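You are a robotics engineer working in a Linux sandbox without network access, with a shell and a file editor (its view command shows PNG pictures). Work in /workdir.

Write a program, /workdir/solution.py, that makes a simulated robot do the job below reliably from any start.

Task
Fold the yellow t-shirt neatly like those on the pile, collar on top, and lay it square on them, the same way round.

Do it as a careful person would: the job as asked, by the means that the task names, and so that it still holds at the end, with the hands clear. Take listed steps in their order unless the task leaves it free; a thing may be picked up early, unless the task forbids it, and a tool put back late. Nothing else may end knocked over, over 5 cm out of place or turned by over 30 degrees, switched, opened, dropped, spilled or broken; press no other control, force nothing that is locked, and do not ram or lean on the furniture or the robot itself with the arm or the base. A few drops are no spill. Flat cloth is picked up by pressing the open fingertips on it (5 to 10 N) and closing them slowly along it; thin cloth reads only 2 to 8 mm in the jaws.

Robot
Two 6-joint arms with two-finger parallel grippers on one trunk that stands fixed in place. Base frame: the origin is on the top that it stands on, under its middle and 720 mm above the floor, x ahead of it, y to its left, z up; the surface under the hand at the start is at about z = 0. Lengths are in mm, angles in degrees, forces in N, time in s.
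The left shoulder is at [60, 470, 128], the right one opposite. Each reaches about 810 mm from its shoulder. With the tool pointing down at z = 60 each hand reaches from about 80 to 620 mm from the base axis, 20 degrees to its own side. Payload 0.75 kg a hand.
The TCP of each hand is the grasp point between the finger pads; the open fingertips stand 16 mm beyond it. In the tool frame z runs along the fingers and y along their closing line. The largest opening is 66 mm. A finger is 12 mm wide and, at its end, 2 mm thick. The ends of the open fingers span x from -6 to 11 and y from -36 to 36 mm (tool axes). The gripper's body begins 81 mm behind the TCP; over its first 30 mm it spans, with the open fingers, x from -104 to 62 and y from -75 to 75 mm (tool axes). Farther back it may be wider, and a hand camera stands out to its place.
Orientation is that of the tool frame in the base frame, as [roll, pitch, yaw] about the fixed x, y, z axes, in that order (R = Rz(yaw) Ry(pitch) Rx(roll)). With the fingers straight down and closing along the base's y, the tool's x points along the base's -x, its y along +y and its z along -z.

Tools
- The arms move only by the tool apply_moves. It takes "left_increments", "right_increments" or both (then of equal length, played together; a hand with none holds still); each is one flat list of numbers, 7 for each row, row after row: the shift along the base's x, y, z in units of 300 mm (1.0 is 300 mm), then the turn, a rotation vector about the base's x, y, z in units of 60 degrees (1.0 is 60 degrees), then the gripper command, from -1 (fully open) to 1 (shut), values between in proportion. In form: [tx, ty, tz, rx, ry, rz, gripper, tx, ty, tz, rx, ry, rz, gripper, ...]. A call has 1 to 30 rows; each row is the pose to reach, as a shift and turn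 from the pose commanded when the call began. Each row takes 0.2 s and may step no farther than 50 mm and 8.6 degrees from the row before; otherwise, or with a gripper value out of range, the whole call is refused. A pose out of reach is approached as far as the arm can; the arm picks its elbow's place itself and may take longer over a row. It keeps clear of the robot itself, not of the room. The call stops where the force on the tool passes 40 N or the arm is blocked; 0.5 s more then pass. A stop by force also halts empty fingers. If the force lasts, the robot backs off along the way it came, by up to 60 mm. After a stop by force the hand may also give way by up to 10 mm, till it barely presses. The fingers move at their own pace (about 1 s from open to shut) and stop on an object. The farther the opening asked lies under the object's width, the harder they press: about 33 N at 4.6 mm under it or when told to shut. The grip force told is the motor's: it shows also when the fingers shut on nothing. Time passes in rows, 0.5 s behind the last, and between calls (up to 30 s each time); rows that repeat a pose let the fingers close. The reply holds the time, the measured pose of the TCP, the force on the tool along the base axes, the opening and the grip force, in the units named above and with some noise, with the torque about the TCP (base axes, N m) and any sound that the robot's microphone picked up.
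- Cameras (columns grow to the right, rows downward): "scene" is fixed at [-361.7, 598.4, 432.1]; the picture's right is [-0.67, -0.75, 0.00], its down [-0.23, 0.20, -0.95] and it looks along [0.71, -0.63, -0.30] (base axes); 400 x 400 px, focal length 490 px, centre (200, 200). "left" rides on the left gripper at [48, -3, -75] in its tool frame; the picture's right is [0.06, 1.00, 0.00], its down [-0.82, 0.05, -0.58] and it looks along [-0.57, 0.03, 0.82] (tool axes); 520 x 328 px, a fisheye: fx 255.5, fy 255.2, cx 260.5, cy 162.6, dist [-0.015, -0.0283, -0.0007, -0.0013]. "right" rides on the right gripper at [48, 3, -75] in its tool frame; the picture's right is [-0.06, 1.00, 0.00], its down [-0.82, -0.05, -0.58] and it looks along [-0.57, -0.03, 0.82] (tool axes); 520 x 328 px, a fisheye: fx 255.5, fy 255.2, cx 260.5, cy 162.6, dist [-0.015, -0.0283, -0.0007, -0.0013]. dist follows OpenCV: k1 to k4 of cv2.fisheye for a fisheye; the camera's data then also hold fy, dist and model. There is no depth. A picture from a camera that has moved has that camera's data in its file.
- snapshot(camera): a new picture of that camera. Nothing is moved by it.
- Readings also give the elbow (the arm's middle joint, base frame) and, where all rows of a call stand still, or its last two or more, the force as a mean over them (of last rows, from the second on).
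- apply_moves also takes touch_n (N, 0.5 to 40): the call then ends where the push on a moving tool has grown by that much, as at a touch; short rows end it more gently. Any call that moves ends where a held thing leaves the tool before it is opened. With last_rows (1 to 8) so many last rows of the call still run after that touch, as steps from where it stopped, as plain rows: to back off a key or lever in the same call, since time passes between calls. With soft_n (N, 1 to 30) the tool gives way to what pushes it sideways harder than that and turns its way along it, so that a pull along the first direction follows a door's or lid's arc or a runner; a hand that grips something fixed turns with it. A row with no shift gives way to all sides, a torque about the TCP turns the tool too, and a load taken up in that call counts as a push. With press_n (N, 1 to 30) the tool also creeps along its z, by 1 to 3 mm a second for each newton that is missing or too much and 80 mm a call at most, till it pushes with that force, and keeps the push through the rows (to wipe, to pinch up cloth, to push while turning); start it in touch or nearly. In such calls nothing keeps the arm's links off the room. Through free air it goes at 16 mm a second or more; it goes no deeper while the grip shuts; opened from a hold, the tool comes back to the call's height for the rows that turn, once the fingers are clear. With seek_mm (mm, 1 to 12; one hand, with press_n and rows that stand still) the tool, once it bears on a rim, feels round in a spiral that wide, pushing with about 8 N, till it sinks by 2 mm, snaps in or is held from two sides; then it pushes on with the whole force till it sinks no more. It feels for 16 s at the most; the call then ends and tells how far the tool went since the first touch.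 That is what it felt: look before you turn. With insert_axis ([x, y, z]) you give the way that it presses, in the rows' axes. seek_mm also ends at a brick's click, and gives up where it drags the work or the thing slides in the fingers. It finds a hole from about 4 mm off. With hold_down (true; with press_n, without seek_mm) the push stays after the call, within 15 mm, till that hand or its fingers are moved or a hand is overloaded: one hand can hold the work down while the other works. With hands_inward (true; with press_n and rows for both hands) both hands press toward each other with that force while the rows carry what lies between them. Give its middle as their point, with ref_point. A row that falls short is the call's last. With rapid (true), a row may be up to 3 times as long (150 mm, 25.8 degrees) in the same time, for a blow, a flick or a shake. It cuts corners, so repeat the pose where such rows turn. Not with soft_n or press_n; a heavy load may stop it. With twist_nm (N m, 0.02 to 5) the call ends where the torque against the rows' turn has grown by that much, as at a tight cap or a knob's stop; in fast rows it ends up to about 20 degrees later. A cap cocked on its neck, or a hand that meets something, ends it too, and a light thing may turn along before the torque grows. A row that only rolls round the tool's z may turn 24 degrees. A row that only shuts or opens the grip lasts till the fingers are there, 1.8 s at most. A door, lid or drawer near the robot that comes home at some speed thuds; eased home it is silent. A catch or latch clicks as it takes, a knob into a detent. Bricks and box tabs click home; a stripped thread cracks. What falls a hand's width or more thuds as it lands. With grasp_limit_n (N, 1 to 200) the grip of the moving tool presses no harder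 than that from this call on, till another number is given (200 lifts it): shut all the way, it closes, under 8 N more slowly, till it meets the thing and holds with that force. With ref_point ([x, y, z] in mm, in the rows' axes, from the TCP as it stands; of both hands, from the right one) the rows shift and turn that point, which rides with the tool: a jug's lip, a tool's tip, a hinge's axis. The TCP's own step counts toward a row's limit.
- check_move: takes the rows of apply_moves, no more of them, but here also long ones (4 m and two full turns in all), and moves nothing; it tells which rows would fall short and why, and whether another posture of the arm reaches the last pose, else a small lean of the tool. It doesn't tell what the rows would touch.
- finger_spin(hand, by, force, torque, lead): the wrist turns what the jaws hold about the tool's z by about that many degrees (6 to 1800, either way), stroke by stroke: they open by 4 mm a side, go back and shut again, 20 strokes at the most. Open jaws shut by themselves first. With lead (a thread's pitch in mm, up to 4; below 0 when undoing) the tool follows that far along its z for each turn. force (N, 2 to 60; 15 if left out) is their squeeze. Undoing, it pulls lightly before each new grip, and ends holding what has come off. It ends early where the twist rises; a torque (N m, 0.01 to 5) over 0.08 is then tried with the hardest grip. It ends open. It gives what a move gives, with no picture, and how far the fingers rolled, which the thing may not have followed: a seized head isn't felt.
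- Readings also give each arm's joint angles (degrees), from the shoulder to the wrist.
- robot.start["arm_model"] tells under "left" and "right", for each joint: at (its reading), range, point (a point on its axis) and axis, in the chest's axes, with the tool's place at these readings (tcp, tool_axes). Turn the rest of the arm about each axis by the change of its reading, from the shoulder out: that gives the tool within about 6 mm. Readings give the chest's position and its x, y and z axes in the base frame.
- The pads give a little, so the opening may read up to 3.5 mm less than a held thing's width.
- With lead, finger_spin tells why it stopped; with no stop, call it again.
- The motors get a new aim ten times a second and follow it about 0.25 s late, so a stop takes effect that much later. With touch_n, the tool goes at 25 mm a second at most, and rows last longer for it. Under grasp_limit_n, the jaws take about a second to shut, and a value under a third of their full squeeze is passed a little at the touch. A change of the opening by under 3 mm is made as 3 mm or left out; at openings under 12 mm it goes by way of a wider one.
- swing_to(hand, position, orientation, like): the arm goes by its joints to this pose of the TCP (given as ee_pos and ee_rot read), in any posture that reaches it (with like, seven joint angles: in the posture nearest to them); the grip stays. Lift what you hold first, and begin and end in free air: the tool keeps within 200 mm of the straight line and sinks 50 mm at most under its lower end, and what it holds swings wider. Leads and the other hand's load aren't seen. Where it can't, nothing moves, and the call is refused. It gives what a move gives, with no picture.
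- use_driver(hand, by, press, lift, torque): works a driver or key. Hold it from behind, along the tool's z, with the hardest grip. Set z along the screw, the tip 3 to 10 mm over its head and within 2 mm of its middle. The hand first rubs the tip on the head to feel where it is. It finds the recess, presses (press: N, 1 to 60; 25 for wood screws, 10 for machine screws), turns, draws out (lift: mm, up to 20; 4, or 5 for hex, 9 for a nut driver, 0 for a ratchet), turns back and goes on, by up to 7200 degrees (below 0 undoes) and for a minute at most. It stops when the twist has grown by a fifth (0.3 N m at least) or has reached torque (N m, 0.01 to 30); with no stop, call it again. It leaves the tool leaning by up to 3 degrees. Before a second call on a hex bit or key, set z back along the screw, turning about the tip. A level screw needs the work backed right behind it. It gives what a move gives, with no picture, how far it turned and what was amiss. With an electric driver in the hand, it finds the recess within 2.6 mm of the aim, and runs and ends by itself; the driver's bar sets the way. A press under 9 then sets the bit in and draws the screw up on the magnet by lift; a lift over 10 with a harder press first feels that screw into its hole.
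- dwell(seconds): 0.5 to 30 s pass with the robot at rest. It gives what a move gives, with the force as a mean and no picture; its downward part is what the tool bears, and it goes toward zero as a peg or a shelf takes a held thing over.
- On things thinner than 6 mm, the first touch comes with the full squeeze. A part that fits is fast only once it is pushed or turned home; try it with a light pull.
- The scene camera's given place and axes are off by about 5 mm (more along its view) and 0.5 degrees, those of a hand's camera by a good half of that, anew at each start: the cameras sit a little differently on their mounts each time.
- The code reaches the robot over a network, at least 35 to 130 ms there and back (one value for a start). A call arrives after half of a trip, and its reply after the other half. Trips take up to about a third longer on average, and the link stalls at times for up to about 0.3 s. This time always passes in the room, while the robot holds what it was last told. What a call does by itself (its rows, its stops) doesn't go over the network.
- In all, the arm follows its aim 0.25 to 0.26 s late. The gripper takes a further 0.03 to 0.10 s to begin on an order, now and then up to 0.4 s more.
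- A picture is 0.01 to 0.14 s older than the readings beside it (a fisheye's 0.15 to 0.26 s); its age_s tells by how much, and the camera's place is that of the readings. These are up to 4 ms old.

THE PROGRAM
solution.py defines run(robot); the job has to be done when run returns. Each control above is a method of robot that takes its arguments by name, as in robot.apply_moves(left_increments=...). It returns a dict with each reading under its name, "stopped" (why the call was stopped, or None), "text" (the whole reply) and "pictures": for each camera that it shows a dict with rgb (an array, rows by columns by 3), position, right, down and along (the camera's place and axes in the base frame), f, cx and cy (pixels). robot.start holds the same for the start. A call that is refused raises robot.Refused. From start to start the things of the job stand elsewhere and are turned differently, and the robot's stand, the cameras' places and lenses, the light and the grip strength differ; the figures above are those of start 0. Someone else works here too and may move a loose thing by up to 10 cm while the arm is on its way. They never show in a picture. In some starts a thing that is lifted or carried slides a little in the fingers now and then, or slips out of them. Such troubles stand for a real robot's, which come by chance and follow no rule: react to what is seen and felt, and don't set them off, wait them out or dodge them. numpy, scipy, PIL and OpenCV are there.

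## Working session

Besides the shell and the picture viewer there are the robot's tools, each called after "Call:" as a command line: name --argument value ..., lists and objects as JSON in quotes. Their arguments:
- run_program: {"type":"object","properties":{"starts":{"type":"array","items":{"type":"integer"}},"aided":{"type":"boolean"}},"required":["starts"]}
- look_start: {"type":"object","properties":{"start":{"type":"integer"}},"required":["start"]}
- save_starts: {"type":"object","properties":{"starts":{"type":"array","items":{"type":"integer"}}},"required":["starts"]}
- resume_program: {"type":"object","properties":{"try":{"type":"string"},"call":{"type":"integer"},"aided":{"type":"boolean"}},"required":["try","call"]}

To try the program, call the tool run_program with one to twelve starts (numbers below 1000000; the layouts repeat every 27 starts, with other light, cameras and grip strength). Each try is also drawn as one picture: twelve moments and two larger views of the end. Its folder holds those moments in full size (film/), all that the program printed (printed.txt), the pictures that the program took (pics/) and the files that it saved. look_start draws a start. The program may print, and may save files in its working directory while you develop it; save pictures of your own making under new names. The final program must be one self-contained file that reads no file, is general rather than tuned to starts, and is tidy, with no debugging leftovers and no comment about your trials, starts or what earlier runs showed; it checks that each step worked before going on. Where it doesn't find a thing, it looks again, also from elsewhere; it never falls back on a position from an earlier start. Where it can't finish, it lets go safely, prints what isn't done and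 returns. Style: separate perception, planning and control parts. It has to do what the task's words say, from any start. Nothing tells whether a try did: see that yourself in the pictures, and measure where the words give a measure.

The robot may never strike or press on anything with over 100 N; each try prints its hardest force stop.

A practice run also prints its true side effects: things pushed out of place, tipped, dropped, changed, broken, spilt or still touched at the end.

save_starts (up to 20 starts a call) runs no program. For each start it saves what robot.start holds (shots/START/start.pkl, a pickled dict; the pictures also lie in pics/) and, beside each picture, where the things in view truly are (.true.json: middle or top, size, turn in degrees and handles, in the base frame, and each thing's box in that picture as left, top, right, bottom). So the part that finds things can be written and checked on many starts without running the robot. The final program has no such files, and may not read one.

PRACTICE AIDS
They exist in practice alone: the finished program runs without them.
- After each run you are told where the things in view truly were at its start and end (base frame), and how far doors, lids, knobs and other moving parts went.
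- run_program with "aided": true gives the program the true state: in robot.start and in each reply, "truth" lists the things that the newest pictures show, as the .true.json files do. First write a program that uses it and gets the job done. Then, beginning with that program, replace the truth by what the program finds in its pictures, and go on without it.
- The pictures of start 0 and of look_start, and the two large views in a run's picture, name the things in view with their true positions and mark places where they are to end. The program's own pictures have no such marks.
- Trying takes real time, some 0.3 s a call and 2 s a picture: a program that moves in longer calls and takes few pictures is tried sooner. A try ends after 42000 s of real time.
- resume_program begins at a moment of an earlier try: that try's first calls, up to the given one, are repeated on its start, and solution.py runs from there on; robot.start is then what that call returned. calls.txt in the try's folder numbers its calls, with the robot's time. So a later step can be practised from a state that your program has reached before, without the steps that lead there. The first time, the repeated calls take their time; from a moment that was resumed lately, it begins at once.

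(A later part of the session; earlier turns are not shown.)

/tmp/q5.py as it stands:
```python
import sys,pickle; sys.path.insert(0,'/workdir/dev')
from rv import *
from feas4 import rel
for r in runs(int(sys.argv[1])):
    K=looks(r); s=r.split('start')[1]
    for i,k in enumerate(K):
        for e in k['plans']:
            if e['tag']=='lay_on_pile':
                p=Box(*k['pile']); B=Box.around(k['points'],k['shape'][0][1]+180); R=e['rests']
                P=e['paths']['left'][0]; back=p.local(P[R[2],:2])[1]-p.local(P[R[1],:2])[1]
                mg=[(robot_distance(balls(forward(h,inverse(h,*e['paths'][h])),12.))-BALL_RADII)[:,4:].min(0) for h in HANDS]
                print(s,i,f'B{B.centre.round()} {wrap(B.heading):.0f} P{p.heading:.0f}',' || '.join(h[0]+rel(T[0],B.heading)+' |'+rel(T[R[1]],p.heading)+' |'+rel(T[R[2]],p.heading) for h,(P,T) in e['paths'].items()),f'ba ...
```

```bash
cd /workdir/dev; cat sim.py dry.py lg.sh; sh lg.sh 032 | cut -c1-260 | head -150
```

```text
"""rendering stand-in for dry runs: perfect kinematics, paper-like shirt set by the harness"""
import sys,pickle,json,time,copy; sys.path.insert(0,'/workdir/dev')
from core import *
import core
from cam import rays,tile,save
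np.set_printoptions(precision=1,suppress=True,linewidth=200)
def full(h,q):
    s=-SIDE[h]; q=q*[s,1,1,s,1,s]; return list(np.insert(q,2,0.))
class Sim:
    class Refused(Exception): pass
    def __init__(s,i):
        s.start=pickle.load(open(f'/workdir/shots/{i}/start.pkl','rb'))
        arms,V,s.pile,s.top,s.walls=pickle.load(open(f'/tmp/cal_{i}.pkl','rb'))
        s.mount={v.arm.hand:v for v in V[:2]}
        s.poly=[Outline(V,3.).points]; s.z=3.; s.neck=None
        rng=np.random.default_rng(i); s.tex=blur(rng.normal(size=(700,900)),2.); s.tex/=s.tex.std()
        s.q={h:np.delete(s.start[h+'_joint angles'],2)*[-SIDE[h],1,1,-SIDE[h],1,-SIDE[h]] for h in HANDS}
        s.cmd={h:(tcp(forward(h,s.q[h])),forward(h,s.q[h]).tool) for h in HANDS}; s.w={h:66. for h in HANDS}; s.t=0; s.arm={h:Arm(h) for h in HANDS}
        s.room=Room(); s.room.walls=(s.walls[0][5:-5],s.walls[1][5:-5]); s.room.pile,s.room.pile_top=s.pile,s.top
        s.trace=[]; s.awake=0
        uv=np.moveaxis(np.mgrid[0:328,0:520],0,-1)[...,::-1]
        s.rays={h:rays({**v.picture,'right':[1,0,0],'down':[0,1,0],'along':[0,0,1]},uv) for h,v in s.mount.items()}
        s.fing={h:np.all([~v.open for v in V if v.arm.hand==h],0) for h in HANDS}
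    def reply(s):
        r={'stopped':None,'text':'','time_s':round(s.t,1),'pictures':{}}
        for h in HANDS: r[h+'_joint angles']=full(h,s.q[h]); r[h+'_grip_width']=s.w[h]; r[h+'_wrist_force']=[0,0,0]; r[h+'_ee_pos']=list(tcp(forward(h,s.q[h])))
        return r
    def apply_moves(s,**a):
        M={h:np.array(a[h+'_increments']).reshape(-1,7) for h in HANDS if h+'_increments' in a}
        n=len(next(iter(M.values()))); assert 1<=n<=30 and all(len(m)==n for m in M.values()); o=dict(s.cmd)
        worst=99; mg=99
        for k in range(n):
            for h,m in M.items():
                p=o[h][0]+m[k,:3]*300; R=rotation(m[k,3:6]*60)@o[h][1]
                assert length(p-s.cmd[h][0])<50 and length(rotation_between(s.cmd[h][1],R))<8.6,(length(p-s.cmd[h][0]),length(rotation_between(s.cmd[h][1],R)))
                assert -1<=m[k,6]<=1
                s.cmd[h]=(p,R); tip=p+16*R[:,2]; tip[2]=max(tip[2],s.room.surface(tip[:2])-1)
                s.q[h]=inverse(h,tip,R); w=33*(1-m[k,6]); s.w[h]=max(w,7.)
                if s.t>3: mg=min(mg,joint_margin(s.q[h]))
            B=[forward(h,s.q[h]) for h in HANDS]
            worst=min(worst,gap_between(*B,max(s.w.values()))-28,*(s.room.clearance(b,s.w[h])+6 for h,b in zip(HANDS,B)))
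            s.trace.append((s.t,{h:forward(h,s.q[h]) for h in HANDS},dict(s.w)))
        dt=.2*n+.6; s.t+=dt
        if min(s.w.values())<60: s.awake+=dt
        if worst<0 or mg<-3: print(f'   !! t={s.t:.1f} clearance {worst:.0f} margin {mg:.0f}')
        return s.reply()
    def swing_to(s,**a): s.t+=1; return s.reply()
    def snapshot(s,camera):
        if camera=='scene': return {'pictures':{}}
        v=s.mount[camera]; rd=forward(camera,s.q[camera]); tr=s.arm[camera].links(s.q[camera])
        pic={**v.picture,'position':rd.tip+rd.tool@v.mount_place}
        pic['right'],pic['down'],pic['along']=v.mount_axes@rd.tool.T
        P=tr.tip+tr.tool@v.mount_place; D=s.rays[camera]@(v.mount_axes@tr.tool.T); D[...,2]=np.minimum(D[...,2],-1e-3)
        at=lambda z:(P+D*((z-P[2])/D[...,2])[...,None])[...,:2]
        G=at(0); im=np.array([110,150,120.])*(1+.03*lookup(s.tex,(G+[400,900])/2))[...,None]
        im[(s.room.wall_distance(G[::4,::4])<0).repeat(4,0).repeat(4,1)]=200
        def neck(B,G,top):
            L=B.local(G); return (np.abs(L[...,0])<50)&(np.abs(L[...,1]-top+62-42*np.abs(L[...,0]/58)**2.6)<2.5)
        G=at(s.top-10); im[s.pile.distance(G)<0]=[200,90,80]; G=at(s.top); im[neck(s.pile,G,s.pile.length/2)]=[150,65,60]
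        m=np.zeros((420,512),np.uint8)
        for p in s.poly:
            cv2.fillPoly(m,[(to_cells(p)[:,::-1]*16).astype(np.int32)],1,shift=4) if p.dtype!=bool else np.copyto(m,1,where=p)
        G=at(s.z); im[lookup(m.astype(float),to_cells(G))>.5]=[215,165,50]
        if s.neck is not None: im[neck(s.neck,at(s.z+10),s.neck.length/2)]=[160,120,35]
        im[s.fing[camera]]=45
        pic['rgb']=np.clip(im+np.random.normal(0,1.5,im.shape),0,255).astype(np.uint8); s.t+=.1
        return {'pictures':{camera:pic}}
    def set_shape(s,shape): s.poly=[shape.distance(GRID,SHIRT)<0]; s.z=[3,6,10,16][len(shape.folds)]
from sim import *
from t1 import mosaic,px
import traceback,rec,os,builtins
exec(open('/workdir/src/z_a.py').read(),core.__dict__)
core.dump=lambda x:None; core.print=lambda *a:None if a[0] in('STEP','  shift') else builtins.print(*a)
def dry(i,noise=(8,8,2),pics=None):
    R=Sim(i); rng=np.random.default_rng(i); R.n=0; R.t0=time.time(); R.Y=None; R.tag=''
    job=core.Dev(R); carry=job.hands.carry; T=[time.time()]
    def c(plan,outline):
        cpu=time.time()-T[0]; t0,a0=R.t,R.awake; carry(plan,outline); n=R.tag; d=''
        for h,p in plan.paths.items():
            q=job.hands.arms[h].joints(*p); ln=np.degrees(np.arccos(np.clip(-p.tools[:,2,2],-1,1))); sk=wrap(2*(heading(p.tools[0][:,1])-plan.grips[h].closing))/2
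            d+=f' {h[0]} {plan.grips[h].point.round()} skew {sk:.0f} lean {ln[0]:.0f}/{ln.max():.0f}/{ln[plan.rests[-2]]:.0f} top {p.tips[:,2].max():.0f}'
        print(i,n,f'cpu {cpu:.1f} sim {R.t-t0:.1f} awake {R.awake-a0:.1f}',d)
        if pics is not None:
            im=mosaic(outline.views,3)
            for h,p in plan.paths.items():
                col=(255,0,0) if h=='left' else (0,0,255)
                cv2.polylines(im,[np.array([px(x[:2]) for x in p.tips])],False,col)
                for r in plan.rests[:-1]:
                    a=p.tips[r,:2]; y=p.tools[r][:2,1]; x=p.tools[r][:2,0]; cv2.line(im,px(a-23*y),px(a+23*y),(255,255,255),2); cv2.line(im,px(a),px(a+25*x),(0,0,0))
            pics.append(im[30:,60:-60])
        if n=='drag':
            R.z=3.; R.neck=None; a=plan.paths['left'].tips[-1,:2]; tw=heading(a-[260,-10])
            R.poly=[Box(a,tw,0,0).place(np.array([[0,14],[25,-20],[60,-200],[30,-440],[-50,-430],[-130,-330],[-70,-200],[-25,-20]])*[-1,1])]
        elif n=='lay_by_ends':
            a,b=[plan.paths[h].tips[-1,:2] for h in HANDS]
            R.set_shape(Shape((a+b)/2-[108,0]+rng.normal(size=2)*noise[:2],rng.normal()*noise[2],[(90,100)]))
        elif n=='lay_by_hem':
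            p=job.placement; R.shape=Shape(p.frame.centre+rng.normal(size=2)*noise[:2],p.frame.heading+rng.normal()*noise[2]); R.set_shape(R.shape); R.neck=None
        elif n=='fold_side':
            R.shape=R.shape.folded_along([(-2.,86.),(182.,86.)][len(R.shape.folds)]); R.set_shape(R.shape); R.neck=None
        elif n=='fold_half':
            f=R.shape.frame; g=Shape(f.place([0,95]),f.heading,R.shape.folds+[(90.,-10.)]); R.set_shape(g); R.neck=Box.around(GRID[R.poly[0]],f.heading+180)
        elif n=='lay_on_pile':
            b=R.pile; R.poly=[b.place(np.array([[1,1],[1,-1],[-1,-1],[-1,1]])*[b.width/2,b.length/2])]; R.z=R.top+14; R.neck=b
        T[0]=time.time()
    job.hands.carry=c
    core.script(job,R)
    print(i,'total sim',round(R.t),'awake',round(R.awake))
    return R,job
if __name__=='__main__':
    pics=[]
    for i in sys.argv[1:]: dry(int(i),pics=pics)
    save(tile(pics[:9],3),'a')
#!/bin/bash
# concise log: lg.sh RUN
for d in $(ls -d /workdir/runs/$1_start* | sort -t t -k3 -n); do echo -n "== ${d##*start}: "; grep -v "^  \[\|^  pile\|^  shift\|^ fold\|^pile" $d/log.txt | cut -c1-110 | awk '/^STEP/{printf "%s(%s) ", $2,$4; next} {gsub(/ +/," "); printf "|%s| ", $0}'; echo; done
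== 55: drag(54) lay_by_ends(87) lay_by_hem(121) lay_by_hem(154) fold_side(189) fold_side(219) fold_side(250) fold_side(274) fold_half(299) | strip [374.9 60.1 122.6 199.8 413.4]| |Setback: the hands cannot reach the shirt as it lies| drag(309) lay_by_ends(342)
== 56: drag(54) lay_by_ends(76) lay_by_hem(99) fold_side(135) fold_side(165) fold_half(196) | strip [381.4 60.3 121.8 189.3 429.8]| | packet [395.2 43.4 296.1] 204x229 f0.89 g4/14 s3.0 None| |loft 52.0| |Starting again: the folded shirt is lumpy| drag(235) lay
== 59: drag(54) lay_by_ends(75) lay_by_hem(99) fold_side(134) fold_side(164) fold_half(195) | strip [346.4 39.1 111.4 180.5 424.1]| | packet [369.4 7.8 282.8] 194x231 f0.91 g1/8 s4.2 None| |loft 44.0| lay_on_pile(238) |ON PILE [-3.1 7.5 -3.9] 203x229 f0.88 g5/
== 61: drag(42) lay_by_ends(63) lay_by_hem(87) fold_side(122) fold_side(152) fold_half(183) | strip [384.5 71.6 113.6 179.1 436.1]| | packet [385.3 49.7 289.7] 192x228 f0.89 g5/9 s3.7 None| |loft 46.0| lay_on_pile(223) |ON PILE [-3.3 7.8 6.4] 193x223 f0.88 g3/
== 64: drag(54) lay_by_ends(87) lay_by_hem(121) fold_side(155) fold_side(185) fold_half(215) | strip [383.1 80.6 118.2 181.4 429.2]| | packet [423. 49.1 289.5] 200x236 f0.91 g1/12 s4.5 None| |loft 36.0| lay_on_pile(256) |ON PILE [-10.5 6.9 5.3] 196x239 f0.88 g
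== 68: drag(54) lay_by_ends(75) lay_by_hem(98) fold_side(132) fold_side(162) fold_half(193) | strip [277.3 -13.4 93.2 182.5 426.9]| | packet [279.4 -42.5 265.3] 213x230 f0.91 g5/11 s4.0 the folded shirt measures 213 by 230 mm| |Starting again: the folded shirt
== 69: drag(54) lay_by_ends(87) lay_by_hem(109) lay_by_hem(143) lay_by_hem(178) |Setback: the shirt is no longer where it was seen| lay_by_hem(190) |Setback: the shirt is no longer where it was seen| lay_by_hem(202) drag(202) |Setback: the fingers caught too l
== 71: drag(55) lay_by_ends(88) lay_by_hem(110) fold_side(144) fold_side(174) fold_half(205) | strip [363.9 71.3 118.1 184.7 438.2]| | packet [372.8 61.7 294. ] 194x231 f0.92 g3/8 s4.3 None| |loft 38.0| lay_on_pile(244) |ON PILE [0.7 4.3 3.5] 195x225 f0.91 g6/
== 73: drag(55) lay_by_ends(88) lay_by_hem(110) fold_side(145) fold_side(175) fold_half(206) | strip [381.2 61.9 117.5 186.7 443.1]| | packet [402.3 35.9 290. ] 202x223 f0.91 g5/6 s4.7 None| |loft 42.0| lay_on_pile(247) |ON PILE [4.9 1.3 5.4] 190x213 f0.89 g3/
== 75: drag(54) lay_by_ends(75) lay_by_hem(98) fold_side(133) fold_side(163) fold_half(194) | strip [363.3 51.2 109. 185.7 440.6]| | packet [378. 37.7 282.8] 215x222 f0.89 g3/16 s3.5 the folded shirt measures 215 by 222 mm| |Starting again: the folded shirt me
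== 76: drag(54) drag(75) lay_by_ends(108) lay_by_hem(130) lay_by_ends(165) lay_by_hem(188) fold_side(227) fold_side(257) fold_half(287) | strip [358.8 63.6 127.4 190.1 436.1]| | packet [378.3 57.6 298.7] 199x228 f0.90 g2/11 s4.2 None| |loft 36.0| lay_on_pile(3
== 79: drag(54) lay_by_ends(87) lay_by_hem(109) fold_side(144) fold_side(174) fold_half(205) | strip [376. 73.1 115.4 190.4 432.6]| | packet [390.3 59.8 289.1] 189x222 f0.91 g8/12 s3.8 None| |loft 34.0| lay_on_pile(246) |Setback: a hand fell short of its path|
```

```bash
cd /workdir/dev; sed -i 's/cut -c1-110/cut -c1-110/' lg.sh; sh lg.sh 032 | sed 's/Setback: //g; s/Starting again: /AGAIN /g; s/the folded shirt//g'
```

```text
== 55: drag(54) lay_by_ends(87) lay_by_hem(121) lay_by_hem(154) fold_side(189) fold_side(219) fold_side(250) fold_side(274) fold_half(299) | strip [374.9 60.1 122.6 199.8 413.4]| |the hands cannot reach the shirt as it lies| drag(309) lay_by_ends(342) lay_by_ends(376) lay_by_ends(410) lay_by_hem(444) lay_by_ends(478) lay_by_hem(501) |a hand fell short of its path| lay_by_hem(534) fold_side(573) fold_side(603) |CUT| 
== 56: drag(54) lay_by_ends(76) lay_by_hem(99) fold_side(135) fold_side(165) fold_half(196) | strip [381.4 60.3 121.8 189.3 429.8]| | packet [395.2 43.4 296.1] 204x229 f0.89 g4/14 s3.0 None| |loft 52.0| |AGAIN  is lumpy| drag(235) lay_by_ends(267) lay_by_ends(290) lay_by_ends(313) lay_by_hem(336) fold_side(371) fold_side(401) fold_half(431) | strip [375.6 48.7 121.6 178. 440. ]| | packet [395.8 28.8 296.7] 197x233 f0.88 g4/13 s4.8 None| |loft 46.0| lay_on_pile(471) |ON PILE [-1.1 3.5 3.3] 197x234 f0.86 g8/22 s4.8  is not square| |AGAIN  is not square| drag(510) |the fingers caught too little cloth| drag(541) drag(575) |CUT| 
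== 59: drag(54) lay_by_ends(75) lay_by_hem(99) fold_side(134) fold_side(164) fold_half(195) | strip [346.4 39.1 111.4 180.5 424.1]| | packet [369.4 7.8 282.8] 194x231 f0.91 g1/8 s4.2 None| |loft 44.0| lay_on_pile(238) |ON PILE [-3.1 7.5 -3.9] 203x229 f0.88 g5/11 s5.7 None| |PLACE OK| |AGAIN forced| drag(291) lay_by_ends(314) lay_by_ends(338) lay_by_ends(361) drag(384) lay_by_ends(405) lay_by_ends(429) lay_by_hem(452) fold_side(486) fold_side(516) |CUT| 
== 61: drag(42) lay_by_ends(63) lay_by_hem(87) fold_side(122) fold_side(152) fold_half(183) | strip [384.5 71.6 113.6 179.1 436.1]| | packet [385.3 49.7 289.7] 192x228 f0.89 g5/9 s3.7 None| |loft 46.0| lay_on_pile(223) |ON PILE [-3.3 7.8 6.4] 193x223 f0.88 g3/10 s4.2 None| |PLACE OK| |AGAIN forced| drag(265) lay_by_ends(299) lay_by_hem(321) fold_side(360) fold_side(390) fold_half(421) | strip [371.5 66.7 122. 186.6 432. ]| | packet [378.3 61.5 304.6] 195x218 f0.91 g4/9 s4.7 None| |loft 40.0| lay_on_pile(462) |ON PILE [9.5 8.5 1.5] 196x228 f0.92 g3/9 s3.9 None| |PLACE OK| |DONE None| 
== 64: drag(54) lay_by_ends(87) lay_by_hem(121) fold_side(155) fold_side(185) fold_half(215) | strip [383.1 80.6 118.2 181.4 429.2]| | packet [423. 49.1 289.5] 200x236 f0.91 g1/12 s4.5 None| |loft 36.0| lay_on_pile(256) |ON PILE [-10.5 6.9 5.3] 196x239 f0.88 g5/20 s8.5 None| |PLACE OK| |AGAIN forced| drag(296) |the fingers caught too little cloth| drag(326) |the fingers caught too little cloth| drag(356) lay_by_ends(390) lay_by_hem(424) fold_side(463) fold_side(493) fold_half(524) | strip [393.4 65.2 115.7 179.1 419.1]| | packet [407.8 41.1 289.7] 185x210 f0.89 g5/9 s8.4 None| |loft 50.0| lay_on_pile(565) |ON PILE [3.5 8.5 0.8] 186x220 f0.88 g3/7 s6.6 None| |PLACE OK| |DONE None| 
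== 68: drag(54) lay_by_ends(75) lay_by_hem(98) fold_side(132) fold_side(162) fold_half(193) | strip [277.3 -13.4 93.2 182.5 426.9]| | packet [279.4 -42.5 265.3] 213x230 f0.91 g5/11 s4.0  measures 213 by 230 mm| |AGAIN  measures 213 by 230 mm| drag(233) lay_by_ends(254) lay_by_ends(278) lay_by_hem(314) drag(353) lay_by_ends(374) lay_by_ends(397) lay_by_ends(420) drag(443) lay_by_ends(464) lay_by_hem(487) |CUT| 
== 69: drag(54) lay_by_ends(87) lay_by_hem(109) lay_by_hem(143) lay_by_hem(178) |the shirt is no longer where it was seen| lay_by_hem(190) |the shirt is no longer where it was seen| lay_by_hem(202) drag(202) |the fingers caught too little cloth| drag(218) lay_by_ends(251) lay_by_ends(273) lay_by_hem(296) lay_by_ends(331) lay_by_hem(354) |the fingers caught too little cloth| lay_by_hem(382) |the fingers caught too little cloth| lay_by_hem(409) drag(409) lay_by_ends(442) lay_by_hem(464) fold_side(503) fold_side(533) fold_half(564) | strip [382.8 52. 120.3 199. 435.2]| | packet [429.8 35.4 283.7] 200x215 f0.88 g5/9 s3.0 None| |loft 38.0| lay_on_pile(603) 
== 71: drag(55) lay_by_ends(88) lay_by_hem(110) fold_side(144) fold_side(174) fold_half(205) | strip [363.9 71.3 118.1 184.7 438.2]| | packet [372.8 61.7 294. ] 194x231 f0.92 g3/8 s4.3 None| |loft 38.0| lay_on_pile(244) |ON PILE [0.7 4.3 3.5] 195x225 f0.91 g6/10 s5.2 None| |PLACE OK| |AGAIN forced| drag(284) |the fingers caught too little cloth| drag(315) drag(349) lay_by_ends(382) lay_by_hem(404) lay_by_ends(439) lay_by_ends(462) lay_by_hem(486) lay_by_ends(520) lay_by_hem(543) fold_side(582) |CUT| 
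== 73: drag(55) lay_by_ends(88) lay_by_hem(110) fold_side(145) fold_side(175) fold_half(206) | strip [381.2 61.9 117.5 186.7 443.1]| | packet [402.3 35.9 290. ] 202x223 f0.91 g5/6 s4.7 None| |loft 42.0| lay_on_pile(247) |ON PILE [4.9 1.3 5.4] 190x213 f0.89 g3/9 s9.1 None| |PLACE OK| |AGAIN forced| drag(287) lay_by_ends(309) lay_by_ends(332) lay_by_hem(355) lay_by_ends(394) lay_by_hem(417) fold_side(456) fold_side(486) fold_half(516) | strip [379.8 73.2 123.9 198.8 442.1]| | packet [404.9 50.6 289. ] 194x216 f0.92 g4/11 s4.2 None| |loft 38.0| lay_on_pile(556) |CUT| 
== 75: drag(54) lay_by_ends(75) lay_by_hem(98) fold_side(133) fold_side(163) fold_half(194) | strip [363.3 51.2 109. 185.7 440.6]| | packet [378. 37.7 282.8] 215x222 f0.89 g3/16 s3.5  measures 215 by 222 mm| |AGAIN  measures 215 by 222 mm| drag(233) lay_by_ends(253) lay_by_hem(276) fold_side(315) fold_side(345) fold_half(376) | strip [349.8 46.9 114. 199.9 419.8]| | packet [367.9 15.4 289.3] 202x231 f0.90 g2/12 s4.0 None| |loft 46.0| lay_on_pile(415) |ON PILE [ 6.8 6.4 -1.6] 211x222 f0.88 g4/16 s4.0  measures 211 by 222 mm| |AGAIN  measures 211 by 222 mm| drag(468) lay_by_ends(491) lay_by_hem(514) fold_side(553) |CUT| 
== 76: drag(54) drag(75) lay_by_ends(108) lay_by_hem(130) lay_by_ends(165) lay_by_hem(188) fold_side(227) fold_side(257) fold_half(287) | strip [358.8 63.6 127.4 190.1 436.1]| | packet [378.3 57.6 298.7] 199x228 f0.90 g2/11 s4.2 None| |loft 36.0| lay_on_pile(326) |a hand fell short of its path| | packet [ -65. -248.2 340.8] 235x336 f0.62 g34/56 s0.2  measures 235 by 336 mm| |AGAIN  measures 235 by 336 mm| drag(383) |the shirt is no longer where it was seen| drag(409) |a hand fell short of its path| drag(442) |a hand fell short of its path| drag(470) lay_by_ends(493) lay_by_hem(517) fold_side(556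) fold_side(586) fold_half(616) | strip [369. 59.7 120.5 175.4 438.1]| | packet [395.1 45.5 294.3] 199x231 f0.87 g7/23 s4.4  is not square| |AGAIN  is not square| drag(656) lay_by_ends(688) |CUT| 
== 79: drag(54) lay_by_ends(87) lay_by_hem(109) fold_side(144) fold_side(174) fold_half(205) | strip [376. 73.1 115.4 190.4 432.6]| | packet [390.3 59.8 289.1] 189x222 f0.91 g8/12 s3.8 None| |loft 34.0| lay_on_pile(246) |a hand fell short of its path| | packet [ -79.1 -237.9 281.6] 332x223 f0.71 g28/47 s0.0  measures 332 by 223 mm| |AGAIN  measures 332 by 223 mm| drag(303) |the hands cannot reach the shirt as it lies| drag(325) |the fingers caught too little cloth| drag(354) |the shirt is no longer where it was seen| drag(380) |the shirt is no longer where it was seen| drag(406) |the shirt is no longer where it was seen| drag(432) |the hands cannot reach the shirt as it lies| drag(454) |the shirt is no longer where it was seen| drag(480) |the shirt is no longer where it was seen| drag(506) |the shirt is no longer where it was seen| drag(532) |the hands cannot reach the shirt as it lies| drag(554) |the shirt is no longer where it was seen| drag(580) |a hand fell short of its path| drag(607) |the shirt is no longer where it was seen| drag(633) |the shirt is no longer where it was seen| 
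```

```bash
cd /workdir/dev; python3 /tmp/q5.py 32; cat /tmp/b2.py; python3 /tmp/b3.py
```

```text
56 14 B[396.  29.] -63 P-13 l  19  12 -12 |  21  21 -14 |  21  16 -13 || r -15  -6   9 | -15  -6   9 | -15  -6   9 back 125 hand 85 arm 78 r 51
59 6 B[369.   8.] -77 P-13 l  19  12 -12 |   5  17 -11 |  19  12 -12 || r -15  -6   9 | -33 -10   6 | -16 -11   8 back 99 hand 24 arm 29 r 34
61 6 B[385.  50.] -70 P-2 l  14  18 -32 |  13  33 -36 |  15  27 -34 || r  -1  -8  10 |   1   1  10 |  -4  -2  10 back 118 hand 37 arm 22 r 39
61 13 B[378.  62.] -55 P0 l  -1   8 -10 |  -2  33 -11 |   0  23 -11 || r  33 -14  13 |  33 -14  13 |  28  -4  10 back 113 hand 79 arm 73 r 17
64 6 B[423.  49.] -71 P17 l  21   8  -2 |  -3  32   1 |  19  16  -3 || r -29  -3   8 | -44  -3   6 | -29  -3   8 back 102 hand 29 arm 12 r 58
64 15 B[408.  41.] -70 P15 l  19  12 -12 |  -2  31 -11 |  18  18 -13 || r -29  -3   8 | -44  -3   6 | -29  -3   8 back 87 hand 32 arm 13 r 50
69 20 B[430.  35.] -76 P-12 l  26  13 -12 |  28  22 -15 |  28  17 -13 || r  -1  -8  10 |  -1   2  10 |  -1  -8  10 back 112 hand 76 arm 62 r 35
71 6 B[373.  62.] -66 P-3 l   0   9   0 |  -1  34   0 |   1  19  -0 || r  33 -14  13 |  33 -14  13 |  32  -9  11 back 121 hand 31 arm 36 r 21
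73 6 B[402.  36.] -70 P3 l  11   2  39 |   6  32  44 |  11  14  40 || r  17 -15  22 |  17 -15  22 |  15 -10  21 back 116 hand 18 arm 12 r 36
75 12 B[368.  15.] -71 P-8 l  12  11 -11 |  -1  36 -12 |  14  22 -13 || r -22  -5   8 | -31   7  10 | -23  13  12 back 99 hand 54 arm 42 r 42
76 9 B[378.  58.] -61 P-8 l  12  11 -11 |  13  35 -16 |  15  25 -14 || r -22  -5   8 | -15   8  11 | -27  17  13 back 122 hand 22 arm 10 r 40
79 6 B[390.  60.] -71 P5 l   8   7   9 |   3  37  11 |   8  27   9 || r  23 -17  22 |  23 -17  22 |  20 -10  21 back 118 hand 31 arm 21 r 23
import sys,pickle,glob,re; sys.path.insert(0,'/workdir/dev')
from rv import *
np.set_printoptions(precision=0,suppress=True,linewidth=200)
P=pickle.load(open('/workdir/runs/023_start0/probe.pkl','rb'))
n=0
for p in P:
    if p['kind']=='post':
        n+=1
        if n in(1,2,35,70): print({k:str(v)[:700] for k,v in p['reply'].items() if k!='text'})
def clear(L):
    c=balls(L,12.); return robot_distance(c)-BALL_RADII
for r in runs(32):
    if 'fell short' not in open(r+'/log.txt').read(): continue
    for e in rec.load(r):
        if e['kind']=='call' and e['name']=='apply_moves' and 'body' in e['reply']['text']:
            L=forward('left',jr('left',e['reply'])); print(r[-2:],e['n'],clear(L))
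2 [14.]
3 [ 4. 10. 12. 12. 15. 15.]
4 [-2.  1.  2.  5.  5.]
6 [-6. -4. -4. -2. -2. -1. -1. -0.  1.  2.  4.  6.  6.  6.  6.  7.  8.  8.  8.  9.  9. 11.]
7 [-13. -12. -10.  -9.  -7.  -5.  -1.   6.   7.]
8 [-11. -10.  -6.  -3.  -2.  -1.  -1.  -1.   0.   1.   1.   2.   2.   2.   3.   3.   5.   5.   6.   7.   7.   8.  12.]
11 [-11.  -8.  -8.  -7.  -7.  -7.  -7.]
12 [13. 14. 18. 20.]
12 20 [ -95.   44.   57.  -10.   47. -100.] [ 10. -74. 242.]
12 18 [-98.  43.  45.  -3.  63.  88.] [-13. -72. 319.]
3 15 [ -89.   17.   78.  -22.   56. -106.] [ 66.  29. 375.]
3 15 [ -83.   19.   91.  -46.   46. -128.] [114.  37. 285.]
12 14 [-100.   47.   19.   -5.   77.  -96.] [-37. -55. 411.]
2 14 [-88.  17.  81. -31.  51.  81.] [ 74.  29. 360.]
12 13 [-97.  41.  56. -30.  47. -75.] [ -6. -64. 283.]
3 12 [-92.  30.  81.   2.  44. -86.] [ 45. -10. 254.]
8 12 [-83.  25.  94. -18.  25. 109.] [116.  31. 230.]
3 12 [-82.  17. 103. -71.  34. -83.] [116.  70. 252.]
6 11 [ -96.   39.   66.    9.   48. -125.] [  4. -52. 250.]
3 10 [-82.  21. 106. -66.  23. -27.] [114.  70. 206.]
6 9 [ -87.   16.   94.  -22.   37. -135.] [ 82.  49. 301.]
6 9 [-94.  23.  78.  -2.  49. -93.] [ 27.   4. 318.]
```

```bash
cd /workdir/dev; python3 /tmp/b2.py | cut -c1-600; grep -h "fall short\|fell short\|reach" ../runs/032_start7[69]/log.txt ../runs/032_start55/log.txt | cut -c1-330 | head -20
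```

```text
{'stopped': 'None', 'left hand would fall short': "row 15, 16, 17, 18, 19, 20, 21, 22, 23, 24, 25, 26, 27, 28, 29, 30 (row 15: the arm would meet the robot's body; short by 7.0 mm and 0.0 degrees; no clear posture reaches the last pose from here; it does with the tool turned by [-18.0, -16.0, 18.0] degrees about the base axes)"}
{'stopped': 'None', 'left hand would fall short': "row 18, 19, 20, 21, 22, 23, 24, 25, 26, 27, 28, 29, 30 (row 18: the arm would meet the robot's body; short by 7.0 mm and 0.0 degrees; no clear posture reaches the last pose from here)"}
{'stopped': 'None', 'left hand would fall short': "row 30 (row 30: the arm would meet the robot's body; short by 5.0 mm and 0.0 degrees; another posture of the arm reaches the last pose)"}
{'stopped': 'None', 'left hand would fall short': "row 11, 12, 13, 14, 15, 16, 17, 18, 19, 20, 21, 22, 23, 24, 25, 26, 27, 28, 29, 30 (row 11: the arm would meet the robot's body; short by 6.0 mm and 0.0 degrees; no clear posture reaches the last pose from here; it does with the tool turned by [0.0, -23.0, 20.0] degrees about the base axes)"}
76 343 [162. 149. 127. 106. 111.  74.  45.  71. 118.  80.  38.  17.   8.  22.  54.  92.]
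76 416 [ 60.  45.  61.  39. 101.  48.  -1.  58.  74.  61.  54.  74.  61.  57.  71.  97.]
76 418 [ 58.  43.  61.  37. 100.  47.  -2.  57.  76.  61.  54.  74.  61.  58.  72.  99.]
76 445 [141. 149. 112. 129.  83. 103. 138. 147.  46.  74.  86.  68.  38.  15.  18.  44.]
79 263 [162. 148. 129. 104. 122.  76.  34.  90.  98.  71.  42.  21.  10.  22.  53.  91.]
79 582 [106. 102. 142. 135. 112. 122. 150. 100. 157. 123.  82.  56.  29.  14.  26.  57.]
  [343] t=424.7 real 51 l [  -8.7 -175.5  223.5] F[-0.4 -1.8  1.1] w7.8 r [  -6.  -308.5  210.1] F[-0.4  3.   1.6] w7.4  left hand out of reach, approached as far as the arm can:row 1 (row 1: the arm would meet the robot's body; short by 18.0 mm and 2.0 degrees)
Setback: a hand fell short of its path
  [416] t=521.9 real 83 l [-29.5 -96.2 106.3] F[ -1.1 -10.7   0. ] w4.6  left hand out of reach, approached as far as the arm can:row 4 (row 4: the arm would meet the robot's body; short by 19.0 mm and 2.0 degrees)
Setback: a hand fell short of its path
  [418] t=523.6 real 48 l [-27.9 -94.5 109.4] F[ 0.6 -7.  -0.2] w46.1 r [ 329.9 -381.7  292.1] F[ 0.7  0.  -0.7] w65.9  left hand out of reach, approached as far as the arm can:row 2 (row 2: the arm would meet the robot's body; short by 34.0 mm and 4.0 degrees)
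  [445] t=591.5 real 6 l [ 105.  -166.5   93.1] F[ 0.   9.  -1.5] w65.9 r [ 333.2 -384.   289.1] F[ 0.5  1.1 -0.4] w65.9  left hand out of reach, approached as far as the arm can:row 7 (row 7: the arm would meet the robot's body; short by 3.0 mm and 0.0 degrees)
Setback: a hand fell short of its path
  [263] t=338.1 real 43 l [  -0.4 -174.8  196.3] F[-0.8 -0.5  2.3] w9.1 r [  22.2 -292.4  197. ] F[-1.3  1.1  0.9] w7.2  left hand out of reach, approached as far as the arm can:row 1 (row 1: the arm would meet the robot's body; short by 4.0 mm and 0.0 degrees)
Setback: a hand fell short of its path
Setback: the hands cannot reach the shirt as it lies
Setback: the hands cannot reach the shirt as it lies
Setback: the hands cannot reach the shirt as it lies
  [582] t=1039.5 real 9 l [ -29.8 -237.3  130.5] F[-0.4  6.1 -0.5] w65.7 r [ 330.3 -390.2  287.2] F[-0.3  0.5 -1.6] w66.1  left hand out of reach, approached as far as the arm can:row 14 (row 14: the arm would meet the robot's body; short by 6.0 mm and 0.0 degrees)
Setback: a hand fell short of its path
Setback: the hands cannot reach the shirt as it lies
  [515] t=681.3 real 44 l [306.8 -81.1  69.5] F[ 1.  -0.8 -2.8] w2.6 r [570.  -47.3  86.4] F[-4.1 -3.7 -2.1] w2.9  left hand out of reach, approached as far as the arm can:row 4 (row 4: the arm would meet the other arm; short by 18.0 mm and 1.0 degrees)
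Setback: a hand fell short of its path
```

```bash
cd /workdir/dev; time python3 feas4.py "range(27)" "(90.,)"
```

```text
 0 l  -1   8 -10 | -14  35  -6 |  -4  16 -10 || r  23 -17  22 |   2   4  20 |  19 -15  22 op 60/30 [0, 24] 2s
 1 l  -1   8 -10 | -17  32  -5 |  -4  13 -10 || r  23 -17  22 |   5   6  20 |  23 -17  22 op 60/30 [0, 24] 3s
 2 l  19  12 -12 |  22  21 -14 |  21  16 -13 || r -22  -5   8 | -22  -5   8 | -22  -5   8 op 60/30 [0, 24] 1s
 3 l  -1   8 -10 | -11  41  -7 |  -4  23 -10 || r  23 -17  22 |   7  11  20 |  15 -12  21 op 60/30 [0, 24] 3s
 4 l  17  15 -22 |  15  35 -27 |  17  21 -23 || r  -8  -7   9 |  -9   1  10 | -11  -3  10 op 60/30 [0, 24] 2s
 5 l  17  15 -22 |   2  15 -21 |  17  15 -22 || r  -8  -7   9 | -26 -11   7 |  -9 -12   9 op 60/30 [15, 24] 4s
 6 l  19  12 -12 |  19  12 -12 |  19  12 -12 || r -15  -6   9 | -15  -6   9 | -15  -6   9 op 60/30 [0, 24] 1s
 7 l  -1   8 -10 |  -1  33 -11 |   3  38 -14 || r  23 -17  22 |  23 -17  22 |  15   2  19 op 60/30 [0, 24] 2s
 8 l  19  12 -12 |  18  36 -18 |  21  23 -14 || r -15  -6   9 | -16  -3   9 | -15  -6   9 op 60/30 [0, 24] 2s
 9 l  26  13 -12 |  27  18 -13 |  26  13 -12 || r  -8  -7   9 |  -8  -7   9 |  -8  -7   9 op 60/30 [0, 24] 1s
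10 l  -1   8 -10 | -11  31  -8 |  -4  20 -10 || r  23 -17  22 |  23 -12  21 |  21 -15  21 op 60/30 [0, 24] 3s
11 l  -1   8 -10 | -13  36  -7 |  -4  20 -10 || r  23 -17  22 |  10   9  19 |  19 -14  21 op 60/30 [0, 24] 3s
12 l  26  13 -12 |  28  27 -17 |  29  22 -15 || r  -8  -7   9 |  -8   1  10 | -14   3  10 op 60/30 [0, 24] 1s
13 l  19  12 -12 |  20  17 -13 |  19  12 -12 || r -15  -6   9 | -15  -6   9 | -15  -6   9 op 60/30 [0, 24] 1s
14 UNREACHABLE 7s
15 l  33  14 -13 |  35  22 -16 |  34  18 -14 || r  -1  -8  10 |  -1  -0  10 |  -5  -3  10 op 60/30 [0, 24] 1s
16 l  19  12 -12 |  18  27 -15 |  19  12 -12 || r -15  -6   9 | -15  -6   9 | -15  -6   9 op 60/30 [0, 24] 2s
17 l  -1   8 -10 |  -3  28 -11 |  -0  18 -10 || r  23 -17  22 |  23 -17  22 |  22 -12  21 op 60/30 [0, 24] 3s
18 l  -1   8 -10 |  -4  28 -10 |  -1  20 -10 || r  23 -17  22 |  20  -3  19 |  20 -13  21 op 60/30 [0, 24] 2s
19 l  -1   8 -10 |  -4  28 -10 |  -1  13 -10 || r  23 -17  22 |  23 -17  22 |  22 -16  22 op 60/30 [0, 24] 3s
20 l  19  12 -12 |  20  17 -13 |  19  12 -12 || r -15  -6   9 | -14  -3   9 | -15  -8   9 op 60/30 [0, 24] 2s
21 l   3   8  20 |   3  33  23 |   7  33  21 || r  26 -13  12 |  26 -13  12 |  25   8   7 op 60/30 [0, 24] 3s
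22 l  -1   8 -10 |  -0  38 -13 |   6  48 -18 || r  23 -17  22 |  23 -17  22 |  17  13  18 op 60/30 [0, 24] 3s
23 l  17  15 -22 |  14  40 -29 |  17  25 -24 || r  -8  -7   9 | -10   6  10 | -12  -3   9 op 60/30 [0, 24] 2s
24 l  19  12 -12 |  21  21 -14 |  21  16 -13 || r -15  -6   9 | -15  -6   9 | -16  -4   9 op 60/30 [0, 24] 1s
25 l  -1   8 -10 |  -5  33 -10 |  -1  23 -11 || r  23 -17  22 |  23 -17  22 |  20 -10  20 op 60/30 [0, 24] 3s
26 l  -1   8 -10 | -17  33  -6 |  -4  15 -10 || r  23 -17  22 |   6   7  20 |  23 -17  22 op 60/30 [0, 24] 3s
real	0m36.029s
user	1m9.676s
sys	0m0.934s
```

```bash
cd /workdir/dev; cat /tmp/f2.py; python3 /tmp/f2.py 32 | cut -c1-150
```

```text
import sys,pickle; sys.path.insert(0,'/workdir/dev')
from rv import *
from feas import O
np.set_printoptions(precision=0,suppress=True,linewidth=200)
def mask(pts):
    m=np.zeros(GRID.shape[:2],np.uint8); cv2.fillPoly(m,[(to_cells(pts)[:,::-1]*16).round().astype(np.int32)],1,shift=4); return m>0
if __name__=='__main__':
 for n in map(int,sys.argv[1:]):
  for r in runs(n):
    K=looks(r); s=r.split('start')[1]; L=rec.load(r)
    for i,k in enumerate(K[:-1]):
        for e in k['plans']:
            if e['tag']=='lay_by_hem':
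                k1=K[i+1]; T=k1['truth']; C=np.array(T['own_corners'])
                if np.abs(C-k['truth']['own_corners']).max()<40: continue
                R=e['rests']; P={h:e['paths'][h][0] for h in HANDS}; mid=(P['left']+P['right'])/2; ax=mid[R[1],:2]-mid[R[2],:2]; trav=length(ax); ax/=trav
                top=None
                for c in L:
                    if c['kind']=='call' and e['n']<c['n']<k1['n']:
                        if c['name']=='apply_moves': last=c['reply']
                        elif c['name']=='snapshot' and c['args']['camera']=='scene' and last['left_ee_pos'][2]>350:
                            t=[t for t in c['reply']['truth'] if t['name'][0]=='y']; top=t and t[0]['neck']
                if not top: continue
                o=O(mask(k1['points'])); sh=Shape(mid[R[2],:2]+187*ax,heading(ax)).fitted(o); B=BODY.points; d=o.distance(sh.place(B))
                nxt=k1['plans'][0]['tag'] if k1['plans'] else '-'
                pk=[Box.around(x['points'],-62.) for x in K[i+2:i+5] if x['before']=='fold_half']
                print(n,s,i,f'trav {trav:.0f} neckz {top[2]:.0f} neckx {(np.array(top[:2])-mid[R[1],:2])@ax:.0f} end {(np.array(T["neck"][:2])-mid[R[2],:2])@ax:.0f} misfit {sh.misfit(o):.1f} collar {d[(B[:,1]>170)].max():.0f} hem {d[(B[:,1]<-200)&(abs(B[:,0])<120)].max():.0f} side {d[(abs(B[:,1])<160)].max():.0f}',nxt[:9],f'{pk[0].width:.0f}x{pk[0].length:.0f}' if pk else '')
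32 55 2 trav 450 neckz 44 neckx 17 end 369 misfit 13.1 collar 35 hem 20 side 30 lay_by_he 
32 55 3 trav 450 neckz 68 neckx 6 end 364 misfit 10.3 collar 21 hem 12 side 14 fold_side 
32 55 13 trav 450 neckz 25 neckx 3 end 387 misfit 4.2 collar 11 hem -1 side 2 lay_by_en 
32 55 16 trav 450 neckz 29 neckx 18 end 386 misfit 4.6 collar 13 hem 5 side 0 fold_side 
32 56 2 trav 450 neckz 35 neckx 23 end 389 misfit 9.5 collar 16 hem 10 side 9 fold_side 204x229
32 56 10 trav 450 neckz 21 neckx 19 end 402 misfit 6.6 collar 1 hem 7 side 10 fold_side 197x233
32 59 2 trav 425 neckz 24 neckx 4 end 383 misfit 6.5 collar 9 hem 9 side 5 fold_side 194x231
32 59 14 trav 425 neckz 20 neckx 13 end 382 misfit 8.6 collar 26 hem 6 side 8 fold_side 
32 61 2 trav 450 neckz 24 neckx 10 end 390 misfit 5.9 collar 3 hem 1 side 11 fold_side 192x228
32 61 9 trav 450 neckz 20 neckx 18 end 391 misfit 4.1 collar 4 hem -2 side 7 fold_side 195x218
32 64 2 trav 450 neckz 20 neckx 31 end 405 misfit 6.6 collar 17 hem 4 side 11 fold_side 200x236
32 64 11 trav 450 neckz 24 neckx 13 end 376 misfit 8.7 collar 32 hem 10 side 3 fold_side 185x210
32 68 2 trav 425 neckz 17 neckx 11 end 374 misfit 11.9 collar 19 hem 21 side 13 fold_side 213x230
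32 68 9 trav 425 neckz 42 neckx 42 end 338 misfit 22.3 collar 34 hem 26 side 29 drag 
32 69 2 trav 450 neckz 45 neckx 32 end 371 misfit 15.1 collar 30 hem 21 side 20 lay_by_he 
32 69 3 trav 450 neckz 74 neckx 61 end 361 misfit 15.6 collar 32 hem 10 side 22 lay_by_he 
32 69 10 trav 450 neckz 27 neckx -10 end 394 misfit 5.9 collar 11 hem -1 side 4 lay_by_en 
32 69 16 trav 450 neckz 20 neckx 32 end 384 misfit 7.2 collar 19 hem 1 side 6 fold_side 200x215
32 71 2 trav 450 neckz 18 neckx 16 end 396 misfit 5.7 collar 10 hem 4 side 7 fold_side 194x231
32 71 11 trav 450 neckz 35 neckx -8 end 366 misfit 8.8 collar 10 hem 16 side 8 lay_by_en 
32 71 14 trav 450 neckz 25 neckx 9 end 391 misfit 3.4 collar 6 hem -4 side 2 lay_by_en 
32 71 16 trav 450 neckz 26 neckx 15 end 386 misfit 6.4 collar 11 hem 13 side 1 - 
32 73 2 trav 450 neckz 23 neckx 8 end 385 misfit 5.2 collar 4 hem 4 side 12 fold_side 202x223
32 73 10 trav 450 neckz 31 neckx 12 end 333 misfit 8.6 collar 24 hem 8 side 11 lay_by_en 
32 73 12 trav 450 neckz 22 neckx 3 end 381 misfit 4.9 collar 2 hem 0 side 5 fold_side 194x216
32 75 2 trav 425 neckz 17 neckx 29 end 409 misfit 5.4 collar 0 hem -5 side 7 fold_side 215x222
32 75 8 trav 425 neckz 20 neckx 29 end 398 misfit 6.8 collar 14 hem 9 side 9 fold_side 202x231
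32 75 15 trav 425 neckz 24 neckx 23 end 394 misfit 7.9 collar 4 hem 8 side 20 - 
32 76 3 trav 450 neckz 24 neckx 3 end 390 misfit 4.3 collar 2 hem 4 side 4 lay_by_en 
32 76 5 trav 450 neckz 34 neckx 21 end 395 misfit 5.1 collar 12 hem 10 side 1 fold_side 199x228
32 76 15 trav 450 neckz 16 neckx 19 end 394 misfit 7.6 collar 10 hem 5 side 16 fold_side 199x231
32 79 2 trav 450 neckz 15 neckx 11 end 394 misfit 3.1 collar -0 hem -5 side -0 fold_side 189x222
```

```bash
cd /workdir/dev; cat /tmp/f1.py; cat /tmp/p1.py; cat /tmp/k0.py /tmp/k7.py
```

```text
import sys,pickle; sys.path.insert(0,'/workdir/dev'); sys.path.insert(0,'/tmp')
from rv import *
def up(V,B,h,hx,hy,res,power=3):
    X,Y=np.meshgrid(np.arange(-hx,hx,res),np.arange(hy,-hy,-res)); P=at_height(B.place(np.stack([X,Y],-1)),h); acc=tot=0
    for v in V:
        rgb,o=v.sample(P,v.picture['rgb'],v.open); w=(v.weight(P)**power*(o>.99))[...,None]; acc=acc+rgb*w; tot=tot+w
    return np.ascontiguousarray((acc/(tot+1e-30)).astype(np.uint8))
if __name__=='__main__':
  ims=[]
  for r in runs(int(sys.argv[1])):
    K=looks(r); s=r.split('start')[1]
    for i,k in enumerate(K):
        if k['before']=='lay_by_hem' and k['plans'] and k['plans'][0]['tag']=='fold_side' and i+3<len(K) and K[i+3]['before']=='fold_half':
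            B=Box(*K[i+1]['shape'][0]); row=[up(views(k),B,3.,250,240,2.),up(views(K[i+2]),B,8.,125,240,2.)]
            P=Box.around(K[i+3]['points'],B.heading+180); row.append(up(views(K[i+3]),P,18.,125,240,2.))
            im=np.hstack(row); cv2.putText(im,f"{s}#{i} {P.width:.0f}x{P.length:.0f}",(2,12),0,.45,(255,255,255)); ims.append(im)
  save(tile(ims,4),'a')
import sys,pickle; sys.path.insert(0,'/workdir/dev')
from rv import *
def upright(V,B,h,half=150,res=1.15,power=4):
    X,Y=np.meshgrid(np.arange(-half,half,res),np.arange(half,-half,-res)); P=at_height(B.place(np.stack([X,Y],-1)),h); acc=tot=0
    for v in V:
        rgb,o=v.sample(P,v.picture['rgb'],v.open); w=(v.weight(P)**power*(o>.99))[...,None]; acc=acc+rgb*w; tot=tot+w
    return np.ascontiguousarray((acc/(tot+1e-30)).astype(np.uint8)),lambda l:(int((l[0]+half)/res),int((half-l[1])/res))
if __name__=='__main__':
  ims=[]
  for n in map(int,sys.argv[1:]):
    for r in runs(n):
        K=looks(r); s=r.split('start')[1]
        for i,k in enumerate(K):
            if k['before']=='fold_half' and K[i-1]['before']!='fold_half':
                B=Box.around(k['points'],k['shape'][0][1]+180); im,px=upright(views(k),B,18.); cv2.putText(im,f"{s}#{i} {B.width:.0f}x{B.length:.0f} z{k['truth']['top_z']:.0f}",(2,12),0,.42,(255,255,255))
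                for e in k['plans']:
                    if e['tag']=='lay_on_pile':
                        for h,(tips,tools) in e['paths'].items():
                            g=e['grips'][h]; a=g[0]; y=tools[0][:2,1]; cv2.line(im,px(B.local(a-g[6]/2*y)),px(B.local(a+g[6]/2*y)),(255,0,0) if h=='left' else (0,0,255),1)
                ims.append(im)
                if i+1<len(K) and K[i+1]['before']=='lay_on_pile':
                    k=K[i+1]; p=Box(*k['pile']); im,px=upright(views(k),p,k['top']+16.); cv2.rectangle(im,px([-94,-114]),px([94,114]),(255,255,255)); cv2.putText(im,f"P z{k['truth']['top_z']:.0f}",(2,12),0,.42,(255,255,255)); ims.append(im)
                else: ims.append(im*0)
  save(tile(ims,6),'a')
import sys,pickle; sys.path.insert(0,'/workdir/dev')
from rv import *
out=[]
for n in map(int,sys.argv[1:]):
  for r in runs(n):
    try: K=looks(r)
    except Exception as e: continue
    for i,k in enumerate(K):
        if k['before'] in('fold_half','lay_on_pile') and k['truth'] and (i==0 or K[i-1]['before']!=k['before']):
            c=k['points'].mean(0); p=Box(*k['pile']); on=p.distance(c)<-20
            B=Box.around(k['points'],p.heading if on else -62.)
            if max(B.width,B.length)<275:
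                k=dict(k,name=f"{n}/{r.split('start')[1]}{'P' if on else ''}",on=on,plans=[]); out.append(k)
pickle.dump(out,open('/tmp/packets.pkl','wb')); print(len(out),[k['name'] for k in out])
import sys,pickle,time; sys.path.insert(0,'/workdir/dev'); sys.path.insert(0,'/tmp')
from rv import *
from p1 import upright
K=pickle.load(open('/tmp/packets.pkl','rb')); ims=[]
for k in K:
    if k['on']!=(sys.argv[1]=='P'): continue
    V=views(k); p=Box(*k['pile']); z=k['top']*k['on']+14.; o=Outline(V,z); P=Packet(o,p.heading if k['on'] else -62.,p); b=P.box; g=P.gaps(); m=P.model
    pts=m.local(o.points); h=np.array(m[2:])/2; e=np.r_[pts.min(0)+h,pts.max(0)-h]
    s=neckline_strength(V,'yellow',b.collar_end(),b.heading,z+6)
    print(k['name'].ljust(7),f'{b.width:.0f}x{b.length:.0f} f{o.area/b.width/b.length:.3f} g{np.median(g,0).max():.0f}/{g.max():.0f} s{100*s:.1f}',f'h{wrap(b.heading-p.heading):.0f} e{e.round()}' if k['on'] else '',(P.fold_flaw(1.) or (P.place_flaw(1.) if k['on'] else P.loft_flaw(1.)) or 'OK')[-24:])
    im,px=upright(V,p if k['on'] else b,z,half=160,res=1.05); cv2.polylines(im,[np.array([px(l) for l in (p if k['on'] else b).local(o.points)])],True,(255,0,0)); cv2.putText(im,k['name'],(2,12),0,.42,(255,255,255)); 
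    ims.append(im)
save(tile(ims,5),'a')
```

```bash
cd /workdir/dev; cat ed.py; cat ../src/z_p.py; cat ../runs/023_start0/printed.txt | head -20; ls ../runs/023_start0
```

```text
def edit(p,pairs):
    p='/workdir/src/'+p; s=open(p).read()
    for a,b in pairs:
        if isinstance(a,tuple):
            i=s.index(a[0]); j=s.index(a[1],i) if a[1] else len(s); s=s[:i]+b+s[j:]
        else:
            assert a in s,a; s=s.replace(a,b)
    open(p,'w').write(s)

import pickle,time
def run(robot):
    room=Room(); H=Hands(robot,room); H.bend_elbows(); rng=np.random.default_rng(int(robot.start['left_ee_pos'][0]*10)); out=[]; t0=time.time()
    def go(poses):
        H.travel({h:H.arms[h].joints(np.array(p,float),T) for h,(p,T) in poses.items()}); H.anchor()
    def probe(kind,hand,tips,tools):
        o=forward(hand,H.aims[hand]); rows=np.c_[(tips-16*tools[:,:,2]-tcp(o))/300,rotation_between(o.tool,tools)/60,np.full(len(tips),1-2*46/66)]
        try: r=robot.check_move(**{hand+'_increments':rows.ravel().tolist()})
        except robot.Refused as e: r={'text':'REFUSED '+str(e)}
        out.append(dict(kind=kind,hand=hand,tips=tips,tools=tools,reply={k:v for k,v in r.items() if k!='pictures'},aims=dict(H.aims)))
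        if len(out)%40==1: print(kind,r['text'][:500])
    for yaw in(0.,90.,180.):
        go({'right':((200,-270,200),tool_axes(yaw,np.zeros(2)))})
        for _ in range(30):
            a=rng.uniform(40,115); z=rng.choice([10,50,55,60,100,150]); T=tool_axes(yaw+rng.uniform(-25,25),rng.uniform(-20,20,2))
            r=np.linspace(250,76,30); tips=at_height(SHOULDER['right'][:2]+r[:,None]*unit(a),z)
            probe('base','right',tips,np.repeat(T[None],30,0))
    for yaw in(0.,180.,60.):
        go({'left':((200,-100,240),tool_axes(yaw,np.array([0.,-30.])))})
        for _ in range(30):
            y=rng.uniform(-190,-70); z=rng.choice([60,130,200,240]); T=tool_axes(yaw+rng.uniform(-25,25),np.array([rng.uniform(-30,10),-rng.uniform(25,50)]))
            tips=np.c_[np.linspace(120,-112,30),np.full(30,y),np.full(30,z)]
            probe('post','left',tips,np.repeat(T[None],30,0))
    for yr in(0.,180.,90.):
      for yl in(0.,180.,90.):
        go({'right':((250,-160,80),tool_axes(yr,np.array([0.,15.]))),'left':((250,100,80),tool_axes(yl,np.array([0.,-20.])))})
        for _ in range(12):
            T=tool_axes(yl+rng.uniform(-25,25),np.array([rng.uniform(-20,20),-rng.uniform(5,45)]))
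            tips=np.c_[np.full(30,250+rng.uniform(-20,20)),np.linspace(50,-124,30),np.full(30,80.)]
            probe('hand','left',tips,np.repeat(T[None],30,0))
    pickle.dump(out,open('probe.pkl','wb')); print(len(out),time.time()-t0)
base right hand would fall short: row 28, 29, 30 (row 28: the arm would meet the robot's body; short by 3.0 mm and 0.0 degrees; no clear posture reaches the last pose from here)
base right hand would fall short: row 20, 21, 22, 23, 24, 25, 26, 27, 28, 29, 30 (row 20: the arm would meet the robot's body; short by 5.0 mm and 0.0 degrees; no clear posture reaches the last pose from here)
base right hand would fall short: row 20, 21, 22, 23, 24, 25, 26, 27, 28, 29, 30 (row 20: the arm would meet the robot's body; short by 7.0 mm and 0.0 degrees; no clear posture reaches the last pose from here)
post left hand would fall short: row 23, 24, 25, 26, 27, 28, 29, 30 (row 23: the arm would meet the robot's body; short by 5.0 mm and 0.0 degrees; another posture of the arm reaches the last pose)
post left hand would fall short: row 11, 12, 13, 14, 15, 16, 17, 18, 19, 20, 21, 22, 23, 24, 25, 26, 27, 28, 29, 30 (row 11: the arm would meet the robot's body; short by 7.0 mm and 0.0 degrees; no clear posture reaches the last pose from here; it does with the tool turned by [-8.0, -10.0, 7.0] degrees about the base axes)
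hand left hand would fall short: row 30 (row 30: the arm is stretched; short by 4.0 mm and 0.0 degrees; no clear posture reaches the last pose from here; it does with the tool turned by [-14.0, -4.0, -3.0] degrees about the base axes)
hand every row is in reach
hand left hand would fall short: row 23, 24, 25, 26, 27, 28, 29, 30 (row 23: the arm would meet the other arm; short by 5.0 mm and 0.0 degrees; no clear posture reaches the last pose from here; it does with the tool turned by [-16.0, -25.0, 3.0] degrees about the base axes)
288 355.4876699447632
calls.txt
film
film.png
pics
printed.txt
probe.pkl
solution.py
```

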